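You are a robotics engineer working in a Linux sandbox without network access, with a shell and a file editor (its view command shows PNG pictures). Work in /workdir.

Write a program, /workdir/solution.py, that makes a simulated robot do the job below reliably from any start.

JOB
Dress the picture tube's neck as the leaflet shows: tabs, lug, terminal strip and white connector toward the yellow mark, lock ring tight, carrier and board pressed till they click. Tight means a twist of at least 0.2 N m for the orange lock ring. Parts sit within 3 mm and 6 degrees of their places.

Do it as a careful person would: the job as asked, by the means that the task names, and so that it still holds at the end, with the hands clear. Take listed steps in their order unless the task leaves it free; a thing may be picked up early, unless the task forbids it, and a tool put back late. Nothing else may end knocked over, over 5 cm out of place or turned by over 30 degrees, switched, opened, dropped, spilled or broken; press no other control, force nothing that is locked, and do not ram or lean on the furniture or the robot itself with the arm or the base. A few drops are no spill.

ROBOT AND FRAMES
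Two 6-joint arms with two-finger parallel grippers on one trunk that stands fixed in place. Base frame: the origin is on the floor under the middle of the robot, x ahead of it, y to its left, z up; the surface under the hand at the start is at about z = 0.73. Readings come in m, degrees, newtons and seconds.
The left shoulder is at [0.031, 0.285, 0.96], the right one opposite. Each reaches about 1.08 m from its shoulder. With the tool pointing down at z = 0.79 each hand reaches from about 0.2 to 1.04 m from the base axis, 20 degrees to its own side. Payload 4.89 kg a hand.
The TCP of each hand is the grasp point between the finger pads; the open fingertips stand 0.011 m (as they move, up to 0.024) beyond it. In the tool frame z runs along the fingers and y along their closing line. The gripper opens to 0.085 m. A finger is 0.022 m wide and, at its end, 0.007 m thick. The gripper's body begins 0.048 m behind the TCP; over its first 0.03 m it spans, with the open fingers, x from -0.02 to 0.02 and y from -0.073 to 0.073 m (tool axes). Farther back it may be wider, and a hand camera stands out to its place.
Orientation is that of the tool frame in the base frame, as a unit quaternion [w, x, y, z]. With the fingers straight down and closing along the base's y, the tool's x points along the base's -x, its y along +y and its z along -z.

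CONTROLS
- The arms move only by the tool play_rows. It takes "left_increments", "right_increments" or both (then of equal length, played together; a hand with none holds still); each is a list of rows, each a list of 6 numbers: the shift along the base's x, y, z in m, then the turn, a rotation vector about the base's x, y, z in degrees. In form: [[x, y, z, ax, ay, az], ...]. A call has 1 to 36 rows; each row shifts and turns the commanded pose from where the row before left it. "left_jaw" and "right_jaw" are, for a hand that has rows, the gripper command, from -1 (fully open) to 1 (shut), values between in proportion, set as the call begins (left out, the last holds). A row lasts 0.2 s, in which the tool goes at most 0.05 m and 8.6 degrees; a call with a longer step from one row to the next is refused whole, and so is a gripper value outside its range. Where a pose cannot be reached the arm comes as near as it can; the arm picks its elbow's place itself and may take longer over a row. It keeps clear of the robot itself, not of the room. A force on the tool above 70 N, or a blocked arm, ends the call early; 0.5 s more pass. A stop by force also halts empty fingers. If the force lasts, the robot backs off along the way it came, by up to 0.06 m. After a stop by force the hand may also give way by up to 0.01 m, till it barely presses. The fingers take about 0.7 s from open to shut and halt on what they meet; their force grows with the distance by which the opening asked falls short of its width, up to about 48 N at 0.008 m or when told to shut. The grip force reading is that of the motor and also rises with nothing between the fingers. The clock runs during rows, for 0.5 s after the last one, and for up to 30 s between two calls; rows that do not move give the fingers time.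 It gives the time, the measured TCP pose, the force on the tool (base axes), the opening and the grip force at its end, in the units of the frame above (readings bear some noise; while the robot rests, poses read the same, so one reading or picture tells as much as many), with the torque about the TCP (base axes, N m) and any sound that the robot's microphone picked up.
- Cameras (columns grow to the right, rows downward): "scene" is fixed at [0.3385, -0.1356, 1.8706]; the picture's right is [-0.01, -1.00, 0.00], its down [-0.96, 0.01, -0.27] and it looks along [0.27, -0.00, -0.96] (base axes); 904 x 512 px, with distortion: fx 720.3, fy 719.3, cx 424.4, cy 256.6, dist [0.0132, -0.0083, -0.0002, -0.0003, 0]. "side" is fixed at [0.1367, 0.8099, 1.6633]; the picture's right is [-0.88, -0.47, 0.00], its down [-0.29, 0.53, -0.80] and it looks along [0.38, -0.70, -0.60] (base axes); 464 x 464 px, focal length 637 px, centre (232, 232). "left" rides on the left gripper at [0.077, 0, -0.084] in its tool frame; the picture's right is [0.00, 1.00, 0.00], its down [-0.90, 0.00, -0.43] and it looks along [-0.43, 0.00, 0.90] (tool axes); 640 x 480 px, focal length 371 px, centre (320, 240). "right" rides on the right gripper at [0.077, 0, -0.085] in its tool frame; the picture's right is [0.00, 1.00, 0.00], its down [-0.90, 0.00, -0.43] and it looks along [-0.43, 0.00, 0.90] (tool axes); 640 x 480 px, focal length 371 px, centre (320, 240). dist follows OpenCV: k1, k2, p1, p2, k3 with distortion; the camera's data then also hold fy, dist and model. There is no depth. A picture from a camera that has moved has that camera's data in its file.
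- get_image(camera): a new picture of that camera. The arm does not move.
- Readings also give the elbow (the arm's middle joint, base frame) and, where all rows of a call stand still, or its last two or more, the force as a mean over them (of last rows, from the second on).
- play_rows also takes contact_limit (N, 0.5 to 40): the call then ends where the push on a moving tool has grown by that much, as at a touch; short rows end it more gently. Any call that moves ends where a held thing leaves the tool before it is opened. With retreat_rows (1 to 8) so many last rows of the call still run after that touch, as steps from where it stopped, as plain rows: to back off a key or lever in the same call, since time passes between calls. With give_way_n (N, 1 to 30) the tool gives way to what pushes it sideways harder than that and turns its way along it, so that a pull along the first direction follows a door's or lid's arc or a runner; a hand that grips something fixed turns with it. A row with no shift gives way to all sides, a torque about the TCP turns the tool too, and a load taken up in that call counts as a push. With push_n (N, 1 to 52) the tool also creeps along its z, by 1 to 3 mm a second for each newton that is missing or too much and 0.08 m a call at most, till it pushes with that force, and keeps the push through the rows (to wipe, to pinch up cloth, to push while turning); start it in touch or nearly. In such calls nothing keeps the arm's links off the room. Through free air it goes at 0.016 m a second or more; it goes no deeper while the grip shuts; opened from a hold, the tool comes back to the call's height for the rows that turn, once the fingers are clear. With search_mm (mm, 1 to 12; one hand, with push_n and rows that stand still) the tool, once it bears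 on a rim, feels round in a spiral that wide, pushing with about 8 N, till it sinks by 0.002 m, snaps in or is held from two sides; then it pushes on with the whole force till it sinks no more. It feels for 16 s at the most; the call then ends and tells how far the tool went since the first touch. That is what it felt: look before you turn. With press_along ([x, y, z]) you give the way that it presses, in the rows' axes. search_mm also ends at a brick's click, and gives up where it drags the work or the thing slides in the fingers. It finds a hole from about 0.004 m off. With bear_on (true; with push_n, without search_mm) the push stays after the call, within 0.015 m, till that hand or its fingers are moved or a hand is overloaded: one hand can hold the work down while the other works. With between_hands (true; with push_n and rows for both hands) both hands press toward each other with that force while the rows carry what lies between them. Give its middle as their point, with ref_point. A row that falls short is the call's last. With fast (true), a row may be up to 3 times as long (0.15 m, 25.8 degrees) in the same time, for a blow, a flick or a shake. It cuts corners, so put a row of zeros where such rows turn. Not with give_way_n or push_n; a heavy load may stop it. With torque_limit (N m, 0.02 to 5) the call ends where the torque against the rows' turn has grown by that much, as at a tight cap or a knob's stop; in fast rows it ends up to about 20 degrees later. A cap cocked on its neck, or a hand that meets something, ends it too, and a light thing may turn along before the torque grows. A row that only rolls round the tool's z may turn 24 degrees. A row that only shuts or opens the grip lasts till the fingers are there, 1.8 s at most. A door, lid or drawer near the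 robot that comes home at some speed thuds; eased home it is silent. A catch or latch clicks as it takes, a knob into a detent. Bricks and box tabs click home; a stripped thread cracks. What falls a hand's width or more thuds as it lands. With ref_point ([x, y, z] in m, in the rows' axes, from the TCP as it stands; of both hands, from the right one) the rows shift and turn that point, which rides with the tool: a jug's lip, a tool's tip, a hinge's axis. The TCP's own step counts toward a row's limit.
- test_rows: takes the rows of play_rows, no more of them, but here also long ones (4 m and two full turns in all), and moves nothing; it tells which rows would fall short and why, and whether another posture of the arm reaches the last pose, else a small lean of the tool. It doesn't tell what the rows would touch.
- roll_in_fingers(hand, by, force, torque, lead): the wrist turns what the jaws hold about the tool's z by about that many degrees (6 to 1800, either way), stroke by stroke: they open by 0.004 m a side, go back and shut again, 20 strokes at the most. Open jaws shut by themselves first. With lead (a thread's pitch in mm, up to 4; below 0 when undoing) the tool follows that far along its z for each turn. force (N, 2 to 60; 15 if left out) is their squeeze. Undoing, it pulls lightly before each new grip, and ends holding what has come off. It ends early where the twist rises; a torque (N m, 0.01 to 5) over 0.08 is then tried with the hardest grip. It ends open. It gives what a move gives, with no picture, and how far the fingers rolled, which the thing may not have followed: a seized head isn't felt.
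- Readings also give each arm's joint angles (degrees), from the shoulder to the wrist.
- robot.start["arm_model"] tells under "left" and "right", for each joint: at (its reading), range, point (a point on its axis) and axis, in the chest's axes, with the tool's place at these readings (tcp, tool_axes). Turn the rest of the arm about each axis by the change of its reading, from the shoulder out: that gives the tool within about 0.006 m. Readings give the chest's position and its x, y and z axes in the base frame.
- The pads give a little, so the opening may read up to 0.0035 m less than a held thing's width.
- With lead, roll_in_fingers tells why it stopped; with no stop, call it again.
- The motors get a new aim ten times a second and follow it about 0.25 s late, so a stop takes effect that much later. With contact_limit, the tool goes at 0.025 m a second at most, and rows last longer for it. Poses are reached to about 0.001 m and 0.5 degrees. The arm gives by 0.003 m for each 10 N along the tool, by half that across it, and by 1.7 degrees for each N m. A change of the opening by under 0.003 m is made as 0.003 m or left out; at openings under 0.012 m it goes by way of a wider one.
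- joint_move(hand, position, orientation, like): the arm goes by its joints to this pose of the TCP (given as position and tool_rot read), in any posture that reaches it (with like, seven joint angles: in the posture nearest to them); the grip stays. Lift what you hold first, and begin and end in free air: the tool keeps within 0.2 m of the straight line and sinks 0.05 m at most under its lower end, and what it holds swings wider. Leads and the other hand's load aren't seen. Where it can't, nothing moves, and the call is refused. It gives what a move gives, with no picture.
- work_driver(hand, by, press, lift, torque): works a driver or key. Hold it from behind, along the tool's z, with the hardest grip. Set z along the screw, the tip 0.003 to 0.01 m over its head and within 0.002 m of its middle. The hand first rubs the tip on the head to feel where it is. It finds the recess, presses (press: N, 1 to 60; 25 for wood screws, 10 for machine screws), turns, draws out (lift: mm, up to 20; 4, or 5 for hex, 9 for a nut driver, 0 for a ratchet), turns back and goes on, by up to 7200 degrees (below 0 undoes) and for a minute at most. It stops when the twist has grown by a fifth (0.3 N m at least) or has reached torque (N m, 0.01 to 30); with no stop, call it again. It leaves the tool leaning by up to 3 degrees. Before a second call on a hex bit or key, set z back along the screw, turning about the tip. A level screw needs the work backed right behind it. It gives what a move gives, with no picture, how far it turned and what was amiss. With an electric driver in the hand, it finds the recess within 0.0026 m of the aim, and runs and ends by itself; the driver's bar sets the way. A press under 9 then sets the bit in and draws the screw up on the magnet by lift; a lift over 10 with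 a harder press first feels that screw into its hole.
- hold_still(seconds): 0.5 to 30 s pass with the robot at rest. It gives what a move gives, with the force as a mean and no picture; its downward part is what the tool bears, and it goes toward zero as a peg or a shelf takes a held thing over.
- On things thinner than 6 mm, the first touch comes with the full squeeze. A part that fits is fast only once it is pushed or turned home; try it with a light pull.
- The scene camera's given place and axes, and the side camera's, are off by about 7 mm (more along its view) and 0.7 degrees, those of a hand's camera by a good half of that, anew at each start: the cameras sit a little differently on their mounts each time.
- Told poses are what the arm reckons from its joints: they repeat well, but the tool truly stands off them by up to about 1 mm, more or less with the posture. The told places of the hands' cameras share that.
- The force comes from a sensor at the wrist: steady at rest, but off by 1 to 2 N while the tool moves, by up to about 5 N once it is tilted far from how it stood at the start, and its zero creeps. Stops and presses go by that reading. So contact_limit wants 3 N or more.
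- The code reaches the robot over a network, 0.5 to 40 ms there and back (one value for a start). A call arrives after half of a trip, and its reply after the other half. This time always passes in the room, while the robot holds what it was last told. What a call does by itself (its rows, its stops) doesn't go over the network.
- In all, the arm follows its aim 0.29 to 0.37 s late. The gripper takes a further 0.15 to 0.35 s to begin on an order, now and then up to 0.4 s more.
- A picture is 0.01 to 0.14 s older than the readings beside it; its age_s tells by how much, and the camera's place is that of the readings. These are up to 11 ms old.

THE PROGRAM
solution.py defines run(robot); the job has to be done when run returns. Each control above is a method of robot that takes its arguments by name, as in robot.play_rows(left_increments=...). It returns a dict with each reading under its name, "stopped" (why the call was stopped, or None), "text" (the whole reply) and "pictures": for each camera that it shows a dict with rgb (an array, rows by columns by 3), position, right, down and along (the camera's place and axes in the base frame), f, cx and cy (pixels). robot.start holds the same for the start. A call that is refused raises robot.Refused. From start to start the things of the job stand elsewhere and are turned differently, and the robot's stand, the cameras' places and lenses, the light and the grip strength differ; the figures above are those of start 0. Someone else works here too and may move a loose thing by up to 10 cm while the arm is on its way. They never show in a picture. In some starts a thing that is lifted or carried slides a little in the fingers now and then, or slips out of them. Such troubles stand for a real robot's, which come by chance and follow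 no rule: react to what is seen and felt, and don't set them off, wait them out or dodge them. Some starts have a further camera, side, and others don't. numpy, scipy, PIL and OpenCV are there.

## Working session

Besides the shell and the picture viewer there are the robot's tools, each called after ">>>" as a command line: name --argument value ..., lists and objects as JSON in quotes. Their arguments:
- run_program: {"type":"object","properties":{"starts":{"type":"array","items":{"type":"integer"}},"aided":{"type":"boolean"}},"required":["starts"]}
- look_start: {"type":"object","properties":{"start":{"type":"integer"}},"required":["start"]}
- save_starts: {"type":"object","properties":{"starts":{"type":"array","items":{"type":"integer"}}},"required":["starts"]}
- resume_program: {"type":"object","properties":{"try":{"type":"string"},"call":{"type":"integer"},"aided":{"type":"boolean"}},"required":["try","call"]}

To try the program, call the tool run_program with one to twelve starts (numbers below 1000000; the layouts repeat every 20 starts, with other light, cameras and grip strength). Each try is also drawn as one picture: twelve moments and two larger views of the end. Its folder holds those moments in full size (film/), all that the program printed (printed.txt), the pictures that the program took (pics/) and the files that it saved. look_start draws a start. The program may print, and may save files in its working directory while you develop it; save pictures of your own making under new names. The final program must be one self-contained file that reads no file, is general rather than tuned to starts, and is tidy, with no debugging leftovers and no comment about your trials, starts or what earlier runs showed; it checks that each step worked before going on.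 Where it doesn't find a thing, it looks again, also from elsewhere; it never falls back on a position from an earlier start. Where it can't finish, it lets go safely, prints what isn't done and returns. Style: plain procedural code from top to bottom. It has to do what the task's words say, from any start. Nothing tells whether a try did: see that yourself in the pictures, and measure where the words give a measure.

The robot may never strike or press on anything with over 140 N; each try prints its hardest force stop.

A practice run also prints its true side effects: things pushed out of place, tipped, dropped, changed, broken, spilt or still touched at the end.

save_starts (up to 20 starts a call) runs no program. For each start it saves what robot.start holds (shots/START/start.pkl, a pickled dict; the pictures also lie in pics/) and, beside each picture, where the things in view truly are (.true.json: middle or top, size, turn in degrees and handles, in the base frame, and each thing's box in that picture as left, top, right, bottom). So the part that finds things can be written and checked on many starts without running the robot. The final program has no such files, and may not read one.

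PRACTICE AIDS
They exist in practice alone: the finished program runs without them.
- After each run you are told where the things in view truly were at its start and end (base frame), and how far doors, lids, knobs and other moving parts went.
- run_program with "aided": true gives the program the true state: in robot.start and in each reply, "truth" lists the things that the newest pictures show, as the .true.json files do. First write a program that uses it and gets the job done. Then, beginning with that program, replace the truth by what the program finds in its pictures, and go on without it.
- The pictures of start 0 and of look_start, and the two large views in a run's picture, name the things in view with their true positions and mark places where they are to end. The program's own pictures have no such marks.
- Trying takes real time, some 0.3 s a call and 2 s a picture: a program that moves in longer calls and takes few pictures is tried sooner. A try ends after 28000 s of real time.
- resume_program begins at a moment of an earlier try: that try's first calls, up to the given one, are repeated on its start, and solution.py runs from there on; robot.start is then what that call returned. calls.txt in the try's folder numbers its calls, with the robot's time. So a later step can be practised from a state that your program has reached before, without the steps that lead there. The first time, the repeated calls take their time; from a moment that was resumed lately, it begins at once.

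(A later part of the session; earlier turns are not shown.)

>>> run_program --starts '[40,43,47,51,57,58]' --aided true

```text
start 40: the program ran to its end; ended at 146 s after 74 calls; force stops 1, the hardest at 89 N; side effects: none; picture: runs/045_start40/film.png
truly, at the start (base frame, m): black degaussing coil middle [0.83, -0.429, 0.741], turned -110.0 degrees; copper deflection yoke middle [0.76, 0.005, 0.752], turned -20.0 degrees; steel clamp band middle [0.596, 0.03, 0.756], turned -130.0 degrees; red magnet ring middle [0.677, -0.322, 0.754], turned -40.0 degrees; white spacer ring middle [0.599, 0.103, 0.754], turned -90.0 degrees; green magnet ring middle [0.675, 0.024, 0.754], turned -65.0 degrees; white spacer ring middle [0.681, -0.393, 0.754], turned -90.0 degrees; blue magnet ring middle [0.594, -0.313, 0.754], turned -125.0 degrees; black ring carrier middle [0.681, 0.103, 0.771], turned 90.0 degrees; orange lock ring middle [0.599, -0.393, 0.757], turned 90.0 degrees; green neck board middle [0.565, 0.158, 0.74], turned -90.0 degrees
truly, at the end (base frame, m): black degaussing coil middle [0.677, -0.143, 0.777], turned -88.0 degrees; copper deflection yoke middle [0.76, 0.005, 0.752], turned -20.0 degrees; steel clamp band middle [0.596, 0.03, 0.756], turned -130.0 degrees; red magnet ring middle [0.677, -0.322, 0.754], turned -40.0 degrees; white spacer ring middle [0.599, 0.103, 0.754], turned -90.0 degrees; green magnet ring middle [0.675, 0.024, 0.754], turned -65.0 degrees; white spacer ring middle [0.681, -0.393, 0.754], turned -90.0 degrees; blue magnet ring middle [0.594, -0.313, 0.754], turned -125.0 degrees; black ring carrier middle [0.681, 0.103, 0.771], turned 90.0 degrees; orange lock ring middle [0.599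, -0.393, 0.757], turned 90.0 degrees; green neck board middle [0.565, 0.158, 0.74], turned -90.0 degrees; folded teal t-shirt middle [0.533, 0.383, 0.759], turned -89.0 degrees; folded teal t-shirt middle [0.541, 0.386, 0.739], turned -91.0 degrees
  loose [('board', 0.36)]
tube [ 0.6802 -0.1445  0.7294] [ 0.  -0.   0.5] 180.0 leaflet [ 0.799 -0.1  ] [ 0.516 -0.592  0.994  0.204] 0.51 0.47
STEP 0 coil call 30 t 38 cpu 29
  inspect coil right E[-0.1  0.7  0.2] 0.2 tilt 7/7 [0.54, 0.55] [(0.888, -10), (0.888, 45)]
  plan cost 6.08 0.022 [0.048 0.051 0.022]
  take coil yaw -65 lean 19 off [-0.3  0.1  0. ] 
  coil down 0.0079 [-1.2  0.   0.2]
  coil lies [-2.8  1.3  1. ] 1.8 0.3 belief 0.49 E[ 0.4 -0.2  0.4] -0.2 tilt 0/0
   >> 71 ['stopped in row 7 (right hand): the force on the tool passed its limit at 89 N (the readings are from']
A move was refused: row 1 steps farther than a row can; nothing moved
Not fitted as the leaflet shows: coil, yoke, band, carrier, red, spacer, green, spacer, blue, lock, board
real 190 cpu 44
.

start 43: the program ran to its end; ended at 809 s after 559 calls; force stops 0; side effects: none; picture: runs/045_start43/film.png
truly, at the start (base frame, m): black degaussing coil middle [0.825, -0.44, 0.742], turned 162.0 degrees; copper deflection yoke middle [0.76, 0.005, 0.752], turned -20.0 degrees; steel clamp band middle [0.596, 0.03, 0.756], turned -130.0 degrees; red magnet ring middle [0.677, -0.322, 0.754], turned -40.0 degrees; white spacer ring middle [0.599, 0.103, 0.754], turned -90.0 degrees; green magnet ring middle [0.675, 0.024, 0.754], turned -65.0 degrees; white spacer ring middle [0.681, -0.393, 0.754], turned -90.0 degrees; blue magnet ring middle [0.594, -0.313, 0.754], turned -125.0 degrees; black ring carrier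 middle [0.681, 0.103, 0.771], turned 90.0 degrees; orange lock ring middle [0.599, -0.393, 0.757], turned 90.0 degrees; green neck board middle [0.585, -0.031, 0.74], turned 146.0 degrees
truly, at the end (base frame, m): black degaussing coil middle [0.68, -0.143, 0.777], turned 89.0 degrees; copper deflection yoke middle [0.68, -0.145, 0.833], turned -93.0 degrees; steel clamp band middle [0.677, -0.145, 0.849], turned -89.0 degrees; red magnet ring middle [0.674, -0.145, 0.862], turned -88.0 degrees; white spacer ring middle [0.68, -0.145, 0.877], turned -80.0 degrees; green magnet ring middle [0.673, -0.145, 0.872], turned -89.0 degrees; white spacer ring middle [0.68, -0.145, 0.867], turned -88.0 degrees; blue magnet ring middle [0.674, -0.145, 0.882], turned -88.0 degrees; black ring carrier middle [0.68, -0.145, 0.875], turned 100.0 degrees; orange lock ring middle [0.68, -0.145, 0.889], turned 77.0 degrees; green neck board middle [0.68, -0.145, 0.922], turned -91.0 degrees; folded teal t-shirt middle [0.533, 0.383, 0.759], turned -89.0 degrees; folded teal t-shirt middle [0.541, 0.386, 0.739], turned -91.0 degrees
 
  turn spacer 0.0 seen [-0.9  0.5  1. ] belief 0.05 err E[-0.2  0.4  0.1] -0.0 tilt 0/0
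  down spacer 2.7 [0.4 0.8 0.7]
  turn spacer -0.0 seen [ 0.5  0.6 -1. ] belief 0.57 err E[ 0.   0.6 -0.6] -0.0 tilt 0/0
  tabs [ 0.3 -0.3] yaw 0 TRUE [1, 0]
STEP 8 blue call 364 t 504 cpu 49
  inspect blue right E[-0.4  0.6  1.3] -0.4 tilt 0/0 [0.77, 0.79] [(0.807, 20), (0.807, -35)]
  plan cost 0.12 0.057 [ 0.    -0.     0.022]
  take blue yaw -35 lean 0 off [ 0.5  0.5 -0.3] 
  turn blue 0.2 seen [-0.6  0.6  1. ] belief 0.7 err E[-0.2  0.4  1.6] -1.1 tilt 0/0
  turn blue 0.1 seen [-0.5  0.6  1. ] belief 0.7 err E[-0.2  0.4  1.6] -1.1 tilt 0/0
  SNAG blue -0.0004 [0. 0. 0.] [0.2 0.3] [-0.1  0.2  0.1] 395
  turn blue 0.6 seen [ 0.1  0.1 -1. ] belief 0.65 err E[-0.8 -0.   1.1] -0.4 tilt 0/0
  down blue 1.5 [0.4 0.1 1.1]
  turn blue 0.4 seen [0.1 0.7 1. ] belief 0.76 err E[-0.6 -0.4 -0.6] 0.5 tilt 0/0
  tabs [ 0.2 -0.6 -0.5] yaw 0 TRUE [1, 0, 0]
STEP 9 lock call 413 t 561 cpu 50
  inspect lock right E[0.3 0.8 0.3] -0.0 tilt 0/0 [0.68, 0.72] [(0.811, 49), (0.811, -5)]
  plan cost 0.0 0.06 [-0.    -0.     0.024]
  take lock yaw 1 lean 0 off [ 0.1 -0.5  0. ] 
  turn lock -0.0 seen [ 0.9  0.2 -1. ] belief 0.54 err E[0.3 0.3 0.4] -0.0 tilt 0/0
  down lock 5.4 [0.6 0.3 0.3]
  stroke 270 False [ 0.7 -3.3  1.1] 457
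  stroke 540 False [ 0.5 -2.5  0.4] 469
  stroke 810 False [1.  0.8 0.6] 481
  stroke 1071 True [0.4 1.  0.3] 492
  tabs [-2.6 -4.9 -4.6] yaw 15 TRUE [-2, -3, -3] carrier 96 rel 6 z 0.889
  tabs [2.9 0.5 1.1] yaw 21 TRUE [3, 2, 3] carrier 101 rel 7 z 0.889
  tabs [-1.1 -2.  -2.2] yaw 6 TRUE [0, -1, -1] carrier 97 rel -4 z 0.889
  tabs [2.9 2.1 1.8] yaw 9 TRUE [3, 2, 3] carrier 101 rel -4 z 0.889
  tabs [-1.9 -2.6 -2.9] yaw -6 TRUE [-1, -2, -2] carrier 96 rel -15 z 0.889
  tabs [2.3 1.4 1.4] yaw -2 TRUE [3, 2, 3] carrier 101 rel -16 z 0.889
  tabs [1.  1.1 0.5] yaw -11 TRUE [2, 1, 1] carrier 99 rel -22 z 0.889
  tabs [1.5 0.5 0.4] yaw 0 TRUE [2, 1, 2] carrier 100 rel -23 z 0.889
STEP 10 board call 515 t 750 cpu 51
  inspect board right E[-0.1  0.9  0.2] -0.0 tilt 0/0 [0.7, 0.73] [(0.801, -14), (0.801, -124)]
  plan cost 7.96 0.064 [0.   0.   0.03]
  take board yaw -34 lean 0 off [-0.1  0.1 -0.1] 
  turn board -1.5 seen [-0.5  1.3 -1. ] belief 0.39 err E[ 0.4 -0.3  0.6] -0.6 tilt 0/3
  down board 3.0 [0.2 0.4 1.2]
  press 1 [-7.4 -1.9 19.1] 0.0105 sank 0.0025
  turn board -0.8 seen [-0.4 -0.9  1. ] belief 0.55 err E[ 0.   0.6 -0.1] 0.3 tilt 0/0
Done.
real 822 cpu 52
.

start 47: the program ran to its end; ended at 975 s after 693 calls; force stops 0; side effects: none; picture: runs/045_start47/film.png
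truly, at the start (base frame, m): black degaussing coil middle [0.793, -0.588, 0.735], turned -156.0 degrees; copper deflection yoke middle [0.71, -0.095, 0.752], turned -20.0 degrees; steel clamp band middle [0.546, -0.07, 0.756], turned -130.0 degrees; red magnet ring middle [0.627, -0.422, 0.754], turned -40.0 degrees; white spacer ring middle [0.549, 0.003, 0.754], turned -90.0 degrees; green magnet ring middle [0.625, -0.076, 0.754], turned -65.0 degrees; white spacer ring middle [0.631, -0.493, 0.754], turned -90.0 degrees; blue magnet ring middle [0.544, -0.413, 0.754], turned -125.0 degrees; black ring carrier middle [0.631, 0.003, 0.771], turned 90.0 degrees; orange lock ring middle [0.549, -0.493, 0.757], turned 90.0 degrees; green neck board middle [0.783, 0.06, 0.74], turned -175.0 degrees
truly, at the end (base frame, m): black degaussing coil middle [0.629, -0.244, 0.777], turned -92.0 degrees; copper deflection yoke middle [0.63, -0.245, 0.833], turned -91.0 degrees; steel clamp band middle [0.626, -0.244, 0.849], turned -90.0 degrees; red magnet ring middle [0.624, -0.245, 0.862], turned -86.0 degrees; white spacer ring middle [0.63, -0.245, 0.877], turned -82.0 degrees; green magnet ring middle [0.624, -0.244, 0.872], turned -89.0 degrees; white spacer ring middle [0.63, -0.244, 0.867], turned -89.0 degrees; blue magnet ring middle [0.623, -0.245, 0.882], turned -89.0 degrees; black ring carrier middle [0.63, -0.245, 0.875], turned 92.0 degrees; orange lock ring middle [0.63, -0.245, 0.889], turned 81.0 degrees; green neck board middle [0.63, -0.245, 0.922], turned -90.0 degrees; folded teal t-shirt middle [0.483, 0.283, 0.759], turned -89.0 degrees; folded teal t-shirt middle [0.491, 0.286, 0.739], turned -91.0 degrees
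-0.4  0.7 -0.1] 
  turn spacer 0.0 seen [-1.7  0.   1. ] belief 0.0 err E[ 1.1 -0.1 -0.5] 0.0 tilt 0/0
  down spacer 3.1 [-0.4  0.6  1. ]
  turn spacer -0.0 seen [ 0.4  0.  -1. ] belief 0.56 err E[ 0.3  0.6 -1. ] 0.0 tilt 0/0
  tabs [ 1.4 -0.3] yaw 0 TRUE [3, 0]
STEP 8 blue call 490 t 660 cpu 44
  inspect blue right E[-0.   0.2  0.3] 0.1 tilt 0/0 [0.78, 0.78] [(0.806, 20), (0.806, -35)]
  plan cost 0.12 0.057 [ 0.    -0.     0.022]
  take blue yaw -35 lean 0 off [-0.4  0.2  0.6] 
  turn blue -0.9 seen [-1.3 -0.3  1. ] belief 0.69 err E[0.7 0.5 0.5] -0.7 tilt 0/0
  turn blue -0.8 seen [-1.2 -0.3  1. ] belief 0.69 err E[0.7 0.5 0.5] -0.7 tilt 0/0
  turn blue 0.7 seen [ 0.4 -0.3 -1. ] belief 0.65 err E[0.7 0.4 0.4] -0.4 tilt 0/0
  down blue 0.9 [ 0.4 -0.3  1.2]
  turn blue 0.0 seen [-0.7 -0.3  1. ] belief 0.76 err E[ 0.7  0.6 -1. ] 0.1 tilt 0/0
  tabs [ 1.5 -1.   0.5] yaw 0 TRUE [3, 0, 0]
STEP 9 lock call 530 t 706 cpu 45
  inspect lock right E[0.1 0.4 0.3] -0.0 tilt 0/0 [0.75, 0.7] [(0.81, -55), (0.81, 0)]
  plan cost 0.01 0.06 [-0.     0.     0.024]
  take lock yaw -3 lean 0 off [-0.3 -0.6 -0. ] 
  turn lock 0.0 seen [ 0.4 -0.6 -1. ] belief 0.56 err E[0.1 0.3 0.2] -0.0 tilt 0/0
  down lock 6.0 [0.4 0.1 1.4]
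  stroke 270 False [-0.1 -3.1  0.7] 571
  stroke 540 False [0.6 0.4 0.5] 583
  stroke 810 False [ 0.6 -0.6  0. ] 590
  stroke 1067 True [ 0.7 -0.1  0.1] 597
  tabs [ 1.9 -1.4  0.7] yaw 15 TRUE [3, 0, 0] carrier 90 rel 17 z 0.889
  tabs [ 2.2 -1.   1.1] yaw 16 TRUE [3, 1, 1] carrier 91 rel 17 z 0.889
  tabs [-1.5 -4.  -3. ] yaw 0 TRUE [-1, -4, -4] carrier 87 rel 5 z 0.889
  tabs [3.4 0.8 1.9] yaw 5 TRUE [4, 1, 1] carrier 92 rel 5 z 0.889
  tabs [-2.9 -5.6 -4.1] yaw -11 TRUE [-2, -5, -5] carrier 86 rel -5 z 0.889
  tabs [3.4 0.7 2.1] yaw -5 TRUE [4, 1, 1] carrier 92 rel -5 z 0.889
  tabs [ 1.8 -0.5  0.7] yaw -13 TRUE [3, 0, 0] carrier 91 rel -11 z 0.889
  tabs [2.9 0.4 1.3] yaw 0 TRUE [4, 1, 1] carrier 92 rel -11 z 0.889
STEP 10 board call 626 t 888 cpu 47
  inspect board right E[-0.9  1.2  0. ] 0.4 tilt 0/0 [0.73, 0.73] [(0.802, -29), (0.802, -84)]
  plan cost 0.28 0.064 [ 0.    -0.     0.024]
  take board yaw -85 lean 0 off [-0.3 -0.8  0.3] 
  turn board 0.0 seen [ 0.1 -0.3 -1. ] belief 0.67 err E[0.2 0.2 0.4] 0.2 tilt 0/0
  down board 2.2 [-0.3  0.3  0.8]
  press 0 [-4.1 -0.9 20.2] 0.009 sank 0.0004
  press 1 [-4.8 -1.  20.8] 0.0105 sank 0.0013
  turn board 0.2 seen [-0.  -0.1 -1. ] belief 0.82 err E[ 0.3  0.6 -0.5] 0.2 tilt 0/0
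Done.
real 922 cpu 48
.

start 51: the program ran to its end; ended at 812 s after 563 calls; force stops 0; side effects: none; picture: runs/045_start51/film.png
truly, at the start (base frame, m): black degaussing coil middle [0.806, -0.499, 0.741], turned 1.0 degrees; copper deflection yoke middle [0.5, -0.128, 0.752], turned -75.0 degrees; steel clamp band middle [0.546, -0.02, 0.756], turned -130.0 degrees; red magnet ring middle [0.627, -0.372, 0.754], turned -40.0 degrees; white spacer ring middle [0.549, 0.053, 0.754], turned -90.0 degrees; green magnet ring middle [0.625, -0.026, 0.754], turned -65.0 degrees; white spacer ring middle [0.631, -0.443, 0.754], turned -90.0 degrees; blue magnet ring middle [0.544, -0.363, 0.754], turned -125.0 degrees; black ring carrier middle [0.631, 0.053, 0.771], turned 90.0 degrees; orange lock ring middle [0.549, -0.443, 0.757], turned 90.0 degrees; green neck board middle [0.751, 0.09, 0.74], turned 122.0 degrees; folded teal t-shirt middle [0.483, 0.333, 0.759], turned -89.0 degrees; folded teal t-shirt middle [0.491, 0.336, 0.739], turned -91.0 degrees
truly, at the end (base frame, m): black degaussing coil middle [0.628, -0.195, 0.777], turned 93.0 degrees; copper deflection yoke middle [0.63, -0.195, 0.833], turned -90.0 degrees; steel clamp band middle [0.627, -0.195, 0.849], turned -90.0 degrees; red magnet ring middle [0.623, -0.195, 0.862], turned -89.0 degrees; white spacer ring middle [0.63, -0.194, 0.877], turned -82.0 degrees; green magnet ring middle [0.623, -0.195, 0.872], turned -89.0 degrees; white spacer ring middle [0.631, -0.195, 0.867], turned -85.0 degrees; blue magnet ring middle [0.623, -0.194, 0.882], turned -90.0 degrees; black ring carrier middle [0.63, -0.195, 0.875], turned 98.0 degrees; orange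 lock ring middle [0.63, -0.195, 0.889], turned 87.0 degrees; green neck board middle [0.63, -0.195, 0.922], turned -90.0 degrees; folded teal t-shirt middle [0.483, 0.333, 0.759], turned -89.0 degrees; folded teal t-shirt middle [0.491, 0.336, 0.739], turned -91.0 degrees
acer 0.0 seen [-0.7  0.   1. ] belief 0.0 err E[ 0.  -0.2 -0.5] 0.0 tilt 0/0
  down spacer 3.4 [ 0.2 -0.2  0.2]
  turn spacer -0.0 seen [-0.3  0.4  1. ] belief 0.47 err E[-0.  -0.5 -0.6] 0.0 tilt 0/0
  tabs [0.3 0.9] yaw 0 TRUE [1, 0]
STEP 8 blue call 341 t 484 cpu 56
  inspect blue right E[-0.3  0.2  0.8] -0.1 tilt 0/0 [0.77, 0.79] [(0.806, 20), (0.806, -36)]
  plan cost 0.12 0.057 [ 0.    -0.     0.022]
  take blue yaw -35 lean 0 off [ 0.5  0.2 -0.2] 
  turn blue -1.0 seen [ 0.1  0.1 -1. ] belief 0.67 err E[0.  0.6 0.7] -0.9 tilt 0/0
  turn blue -1.0 seen [ 0.2  0.1 -1. ] belief 0.67 err E[0.  0.6 0.7] -0.9 tilt 0/0
  turn blue 1.3 seen [ 0.4  0.4 -1. ] belief 0.66 err E[-0.5 -0.3  0.6] 0.5 tilt 0/0
  turn blue -0.1 seen [ 0.1  0.4 -1. ] belief 0.66 err E[-0.5 -0.1  0.6] -0.0 tilt 0/0
  down blue 1.2 [0.  0.1 1.4]
  turn blue 0.2 seen [-0.4  0.5  1. ] belief 0.77 err E[ 0.4 -0.5 -0.6] 0.3 tilt 0/0
  tabs [-0.2  0.5 -0.7] yaw 0 TRUE [1, 0, 0]
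STEP 9 lock call 385 t 534 cpu 57
  inspect lock right E[0.3 0.5 0.1] -0.0 tilt 0/0 [0.67, 0.71] [(0.811, 52), (0.812, -3)]
  plan cost 0.02 0.06 [-0.     0.     0.024]
  take lock yaw -6 lean 0 off [-0.1 -0.  -0.3] 
  turn lock -0.0 seen [-0.   0.4 -1. ] belief 0.58 err E[0.4 0.1 0.7] -0.0 tilt 0/0
  down lock 5.3 [-0.2  0.3  0.8]
  stroke 270 False [0.1 0.2 0.6] 427
  stroke 539 False [-0.4  0.   0.3] 439
  stroke 810 False [-0.7 -3.  -0.1] 451
  stroke 1069 True [-0.6 -0.5  0.2] 457
  tabs [ 0.6  0.1 -1.6] yaw 15 TRUE [1, 0, 0] carrier 98 rel 9 z 0.889
  tabs [ 2.1  1.6 -0.1] yaw 16 TRUE [3, 2, 1] carrier 99 rel 10 z 0.889
  tabs [-3.3 -2.9 -4.6] yaw 1 TRUE [-2, -3, -3] carrier 95 rel -2 z 0.889
  tabs [2.6 2.6 0.9] yaw 6 TRUE [3, 3, 2] carrier 100 rel -1 z 0.889
  tabs [-2.1 -0.7 -2.8] yaw -8 TRUE [-1, -2, -2] carrier 96 rel -11 z 0.889
  tabs [ 0.1  1.5 -0.8] yaw -6 TRUE [1, 1, 0] carrier 98 rel -11 z 0.889
  tabs [ 0.6  0.9 -0.7] yaw 0 TRUE [1, 1, 0] carrier 98 rel -11 z 0.889
STEP 10 board call 484 t 709 cpu 58
  inspect board right E[ 0.1  0.3 -0.4] -0.1 tilt 0/0 [0.69, 0.72] [(0.8, -113), (0.798, -58)]
  plan cost 3.45 0.064 [0.    0.    0.024]
  take board yaw -58 lean 0 off [0.2 0.3 0.2] 
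  turn board 0.6 seen [-0.2  1.3 -1. ] belief 0.39 err E[ 0.2 -0.8 -0.2] 0.3 tilt 0/1
  down board 1.4 [-0.5 -0.2  1.8]
  press 0 [-3.7 -1.5 20.7] 0.009 sank 0.0002
  press 1 [-8.8 -2.5 33.6] 0.0165 sank 0.0017
  turn board -0.1 seen [ 0.2  0.  -1. ] belief 0.83 err E[-0.   0.5 -0.1] -0.0 tilt 0/0
Done.
real 809 cpu 60
.

start 57: the program ran to its end; ended at 844 s after 642 calls; force stops 0; side effects: none; picture: runs/045_start57/film.png
truly, at the start (base frame, m): black degaussing coil middle [0.785, -0.4, 0.747], turned -90.0 degrees; copper deflection yoke middle [0.76, 0.005, 0.752], turned -20.0 degrees; steel clamp band middle [0.596, 0.029, 0.756], turned -130.0 degrees; red magnet ring middle [0.677, -0.322, 0.754], turned -40.0 degrees; white spacer ring middle [0.599, 0.103, 0.754], turned -90.0 degrees; green magnet ring middle [0.675, 0.024, 0.754], turned -65.0 degrees; white spacer ring middle [0.681, -0.393, 0.754], turned -90.0 degrees; blue magnet ring middle [0.594, -0.313, 0.754], turned -125.0 degrees; black ring carrier middle [0.681, 0.103, 0.771], turned 90.0 degrees; orange lock ring middle [0.599, -0.393, 0.757], turned 90.0 degrees; green neck board middle [0.808, 0.161, 0.74], turned -128.0 degrees
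truly, at the end (base frame, m): black degaussing coil middle [0.679, -0.146, 0.777], turned -89.0 degrees; copper deflection yoke middle [0.68, -0.145, 0.833], turned -90.0 degrees; steel clamp band middle [0.677, -0.145, 0.849], turned -90.0 degrees; red magnet ring middle [0.673, -0.145, 0.862], turned -89.0 degrees; white spacer ring middle [0.68, -0.145, 0.877], turned -92.0 degrees; green magnet ring middle [0.673, -0.145, 0.872], turned -91.0 degrees; white spacer ring middle [0.68, -0.145, 0.867], turned -90.0 degrees; blue magnet ring middle [0.673, -0.145, 0.882], turned -90.0 degrees; black ring carrier middle [0.68, -0.145, 0.875], turned 82.0 degrees; orange lock ring middle [0.68, -0.145, 0.889], turned 74.0 degrees; green neck board middle [0.68, -0.145, 0.922], turned -89.0 degrees; folded teal t-shirt middle [0.534, 0.383, 0.759], turned -89.0 degrees; folded teal t-shirt middle [0.541, 0.386, 0.739], turned -91.0 degrees
0.6  0.6 -1. ] belief 0.51 err E[-0.1 -0.  -0.2] -0.0 tilt 0/0
  tabs [ 0.9 -1.5] yaw 0 TRUE [1, -1]
STEP 8 blue call 370 t 494 cpu 57
  inspect blue right E[-0.4 -0.   1.2] -0.0 tilt 0/0 [0.78, 0.8] [(0.807, 20), (0.807, -35)]
  plan cost 0.12 0.057 [ 0.    -0.     0.022]
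  take blue yaw -35 lean 0 off [-0.4 -0.1  0.1] 
  turn blue -1.0 seen [-0.2  0.5 -1. ] belief 0.7 err E[ 0.6 -0.5  0.4] -1.0 tilt 0/0
  turn blue -0.2 seen [-1.5  0.6  1. ] belief 0.72 err E[ 0.6 -0.5  0.4] -0.2 tilt 0/0
  turn blue 0.3 seen [-0.1  0.6 -1. ] belief 0.67 err E[ 0.3 -0.6  1.1] 0.1 tilt 1/1
  down blue 1.1 [-0.3 -0.6  1.5]
  turn blue -0.2 seen [-0.7  0.1  1. ] belief 0.78 err E[ 0.3 -0.  -0.2] -0.2 tilt 0/0
  tabs [ 0.8 -1.6 -0.3] yaw 0 TRUE [1, -1, 0]
STEP 9 lock call 416 t 546 cpu 58
  inspect lock right E[-0.2 -0.1  0.5] -0.0 tilt 0/0 [0.67, 0.72] [(0.81, 52), (0.811, -3)]
  plan cost 0.01 0.06 [-0.    -0.     0.024]
  take lock yaw 2 lean 0 off [ 0.   0.2 -0.3] 
  turn lock -0.0 seen [ 0.7  0.1 -1. ] belief 0.6 err E[-0.4 -0.3  1. ] -0.0 tilt 0/0
  down lock 5.4 [-0.8  0.4  1.5]
  stroke 270 False [-0.4  0.3  0.2] 464
  stroke 540 False [ 3.8 -0.4  0.6] 476
  stroke 809 False [-1.2  0.5  0.4] 483
  stroke 1066 True [-0.1 -0.2  0. ] 489
  tabs [ 1.6 -1.7 -0.7] yaw 15 TRUE [1, -1, 0] carrier 82 rel 23 z 0.889
  tabs [3.1 0.1 1.1] yaw 18 TRUE [3, 1, 2] carrier 84 rel 23 z 0.889
  tabs [-0.4 -3.3 -2.2] yaw 2 TRUE [-1, -2, -2] carrier 81 rel 10 z 0.889
  tabs [3.5 0.5 1.6] yaw 6 TRUE [3, 2, 2] carrier 84 rel 11 z 0.889
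  tabs [-1.9 -4.1 -2.8] yaw -10 TRUE [-2, -3, -3] carrier 79 rel 1 z 0.889
  tabs [2.8 0.3 1.6] yaw -5 TRUE [3, 1, 2] carrier 84 rel 0 z 0.889
  tabs [-0.3 -2.6 -0.7] yaw -16 TRUE [0, -1, -1] carrier 81 rel -8 z 0.889
  tabs [ 1.  -1.5 -0.4] yaw 0 TRUE [1, -1, 0] carrier 82 rel -8 z 0.889
STEP 10 board call 512 t 728 cpu 60
  inspect board left E[0.2 0.3 0.5] -0.5 tilt 0/0 [0.65, 0.68] [(0.799, 72), (0.8, -38)]
  plan cost 0.26 0.064 [ 0.    -0.     0.024]
  take board yaw -39 lean 0 off [-0.8 -0.3  0.1] 
  inspect board right E[0.1 0.6 0.2] 0.1 tilt 0/0 [0.72, 0.73] [(0.801, -55), (0.801, 0)]
  plan cost 0.0 0.064 [ 0.    -0.     0.024]
  take board yaw 0 lean 0 off [ 0.3  0.6 -0. ] 
  turn board 0.6 seen [-0.1  0.3 -1. ] belief 0.67 err E[-0.4 -0.4  0.6] -0.5 tilt 0/0
  down board 1.6 [-0.5 -0.6  1.5]
  press 1 [-5.6 -2.4 20.5] 0.0105 sank 0.0011
  turn board 0.3 seen [ 0.2  0.1 -1. ] belief 0.82 err E[-0.1 -0.   0.3] -0.8 tilt 0/0
Done.
real 835 cpu 62
.

start 58: the program ran to its end; ended at 823 s after 578 calls; force stops 0; side effects: none; picture: runs/045_start58/film.png
truly, at the start (base frame, m): black degaussing coil middle [0.824, -0.442, 0.742], turned -50.0 degrees; copper deflection yoke middle [0.76, 0.005, 0.752], turned -20.0 degrees; steel clamp band middle [0.596, 0.029, 0.756], turned -130.0 degrees; red magnet ring middle [0.677, -0.322, 0.754], turned -40.0 degrees; white spacer ring middle [0.599, 0.103, 0.754], turned -90.0 degrees; green magnet ring middle [0.675, 0.024, 0.754], turned -65.0 degrees; white spacer ring middle [0.681, -0.393, 0.754], turned -90.0 degrees; blue magnet ring middle [0.594, -0.313, 0.754], turned -125.0 degrees; black ring carrier middle [0.681, 0.103, 0.771], turned 90.0 degrees; orange lock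 ring middle [0.599, -0.393, 0.757], turned 90.0 degrees; green neck board middle [0.649, 0.161, 0.74], turned -177.0 degrees; folded teal t-shirt middle [0.534, 0.383, 0.759], turned -89.0 degrees; folded teal t-shirt middle [0.541, 0.386, 0.739], turned -91.0 degrees
truly, at the end (base frame, m): black degaussing coil middle [0.68, -0.144, 0.777], turned -91.0 degrees; copper deflection yoke middle [0.68, -0.145, 0.833], turned -91.0 degrees; steel clamp band middle [0.676, -0.145, 0.849], turned -89.0 degrees; red magnet ring middle [0.673, -0.144, 0.862], turned -90.0 degrees; white spacer ring middle [0.68, -0.145, 0.877], turned -94.0 degrees; green magnet ring middle [0.673, -0.145, 0.872], turned -90.0 degrees; white spacer ring middle [0.68, -0.145, 0.867], turned -99.0 degrees; blue magnet ring middle [0.673, -0.145, 0.882], turned -90.0 degrees; black ring carrier middle [0.68, -0.145, 0.875], turned 94.0 degrees; orange lock ring middle [0.68, -0.145, 0.889], turned 81.0 degrees; green neck board middle [0.68, -0.145, 0.922], turned -90.0 degrees; folded teal t-shirt middle [0.534, 0.383, 0.759], turned -89.0 degrees; folded teal t-shirt middle [0.541, 0.386, 0.739], turned -91.0 degrees
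022]
  take spacer yaw 3 lean 0 off [ 0.7 -0.5 -0. ] 
  turn spacer 0.0 seen [-0.4  0.4  1. ] belief 0.13 err E[-1.   0.1 -1.2] 0.0 tilt 0/0
  down spacer 2.9 [ 0.1 -0.3  0.3]
  turn spacer 0.0 seen [-0.6  0.3  1. ] belief 0.55 err E[-0.3  0.2 -1. ] 0.0 tilt 0/0
  tabs [-1.3  1.4] yaw 0 TRUE [0, 1]
STEP 8 blue call 387 t 524 cpu 49
  inspect blue right E[-0.6  0.3  0.4] -0.1 tilt 0/0 [0.78, 0.79] [(0.808, 20), (0.808, -35)]
  plan cost 0.12 0.057 [ 0.    -0.     0.022]
  take blue yaw -35 lean 0 off [ 0.3 -0.3 -0.4] 
  turn blue -0.9 seen [-1.1  0.2  1. ] belief 0.71 err E[-0.2  0.3  0.4] -1.2 tilt 0/1
  turn blue -0.8 seen [-1.   0.2  1. ] belief 0.72 err E[-0.2  0.3  0.4] -1.1 tilt 0/1
  turn blue 0.8 seen [-0.6  0.2  1. ] belief 0.66 err E[-1.1 -0.  -0. ] -0.3 tilt 0/0
  down blue 1.1 [ 0.2 -0.3  1.5]
  turn blue 0.8 seen [-0.3 -0.1  1. ] belief 0.76 err E[ 0.1  0.1 -1. ] -0.2 tilt 0/0
  tabs [-1.2  1.5  0.7] yaw 0 TRUE [0, 1, 1]
STEP 9 lock call 427 t 570 cpu 51
  inspect lock right E[-0.4  0.5  0.2] -0.0 tilt 0/0 [0.75, 0.71] [(0.811, -50), (0.812, 5)]
  plan cost 0.01 0.06 [-0.    -0.     0.024]
  take lock yaw -2 lean 0 off [-0.3 -0.3  0.7] 
  turn lock -0.0 seen [ 0.4 -0.2 -1. ] belief 0.58 err E[-0.3  0.7  0.5] -0.0 tilt 0/0
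  down lock 5.7 [-0.6 -0.6  0.8]
  stroke 270 False [ 0.7 -0.6  0.5] 465
  stroke 540 False [ 0.  -0.3  0.2] 472
  stroke 809 False [ 1.2 -0.6  0.4] 480
  stroke 1074 True [ 0.  -0.4  0. ] 486
  tabs [-4.7 -3.  -4.1] yaw 15 TRUE [-4, -3, -4] carrier 91 rel 9 z 0.889
  tabs [1.  2.5 1.7] yaw 21 TRUE [2, 2, 2] carrier 96 rel 10 z 0.889
  tabs [-4.1 -1.2 -2.2] yaw 5 TRUE [-2, -2, -2] carrier 92 rel -2 z 0.889
  tabs [0.4 2.9 1.9] yaw 9 TRUE [2, 2, 2] carrier 96 rel -2 z 0.889
  tabs [-4.  -1.1 -1.4] yaw -5 TRUE [-2, -2, -2] carrier 92 rel -12 z 0.889
  tabs [-2.8  0.1 -0.2] yaw -4 TRUE [0, 0, 0] carrier 94 rel -13 z 0.889
  tabs [-1.3  1.1  0.2] yaw 0 TRUE [0, 0, 0] carrier 94 rel -13 z 0.889
STEP 10 board call 507 t 732 cpu 52
  inspect board right E[-0.2  1.  -1.1] 0.2 tilt 0/0 [0.73, 0.74] [(0.798, -7), (0.8, -87)]
  plan cost 0.29 0.064 [ 0.    -0.     0.024]
  take board yaw -87 lean 0 off [ 0.1 -0.1  0.1] 
  turn board -0.0 seen [-0.   0.1  1. ] belief 0.66 err E[-1.  -0.  -1.4] -0.1 tilt 0/0
  down board 0.6 [ 0.3 -0.7  1.1]
  press 0 [-3.4 -2.  21.2] 0.0105 sank 0.0004
  press 1 [-4.4 -2.5 22.1] 0.012 sank 0.0017
  turn board 0.1 seen [-1.   0.3  1. ] belief 0.81 err E[-0.3  0.2 -0.5] 0.2 tilt 0/0
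Done.
real 829 cpu 53
.
```

```bash
cd /workdir; ls; ls runs | tail -20; wc -l src/*.py; ls runs/045_start40; sed -n 55,80p runs/045_start40/calls.txt | cut -c1-250
```

```text
dev
mk.sh
pics
runs
shots
solution.py
src
src_v1
src_v2
src_v3
start0
tmp
033_start16
033_start3
033_start7
034_start3
035_start3
036_start3
037_start3
038_start25
039_start25
040_start25
041_start25
042_start25
043_start25
044_start25
045_start40
045_start43
045_start47
045_start51
045_start57
045_start58
   81 src/a_head.py
   92 src/b_models.py
  182 src/c_vision.py
   29 src/d_hand.py
  140 src/e_motion.py
  156 src/f_scene.py
  172 src/g_plan.py
  714 src/h_steps.py
 1566 total
calls.txt
film
film.png
job0.pkl
pics
pics.pkl
printed.txt
solution.py
55 108.0 s play_rows
56 110.0 s play_rows
57 111.5 s play_rows
58 113.7 s play_rows
59 116.0 s play_rows
60 117.0 s play_rows
61 124.8 s play_rows
62 125.9 s play_rows
63 128.0 s play_rows
64 130.6 s play_rows
65 131.7 s play_rows
66 136.1 s play_rows
67 136.1 s get_image
68 140.6 s play_rows
69 140.6 s get_image
70 140.8 s test_rows
71 142.6 s play_rows
72 143.9 s play_rows
73 146.3 s play_rows
```

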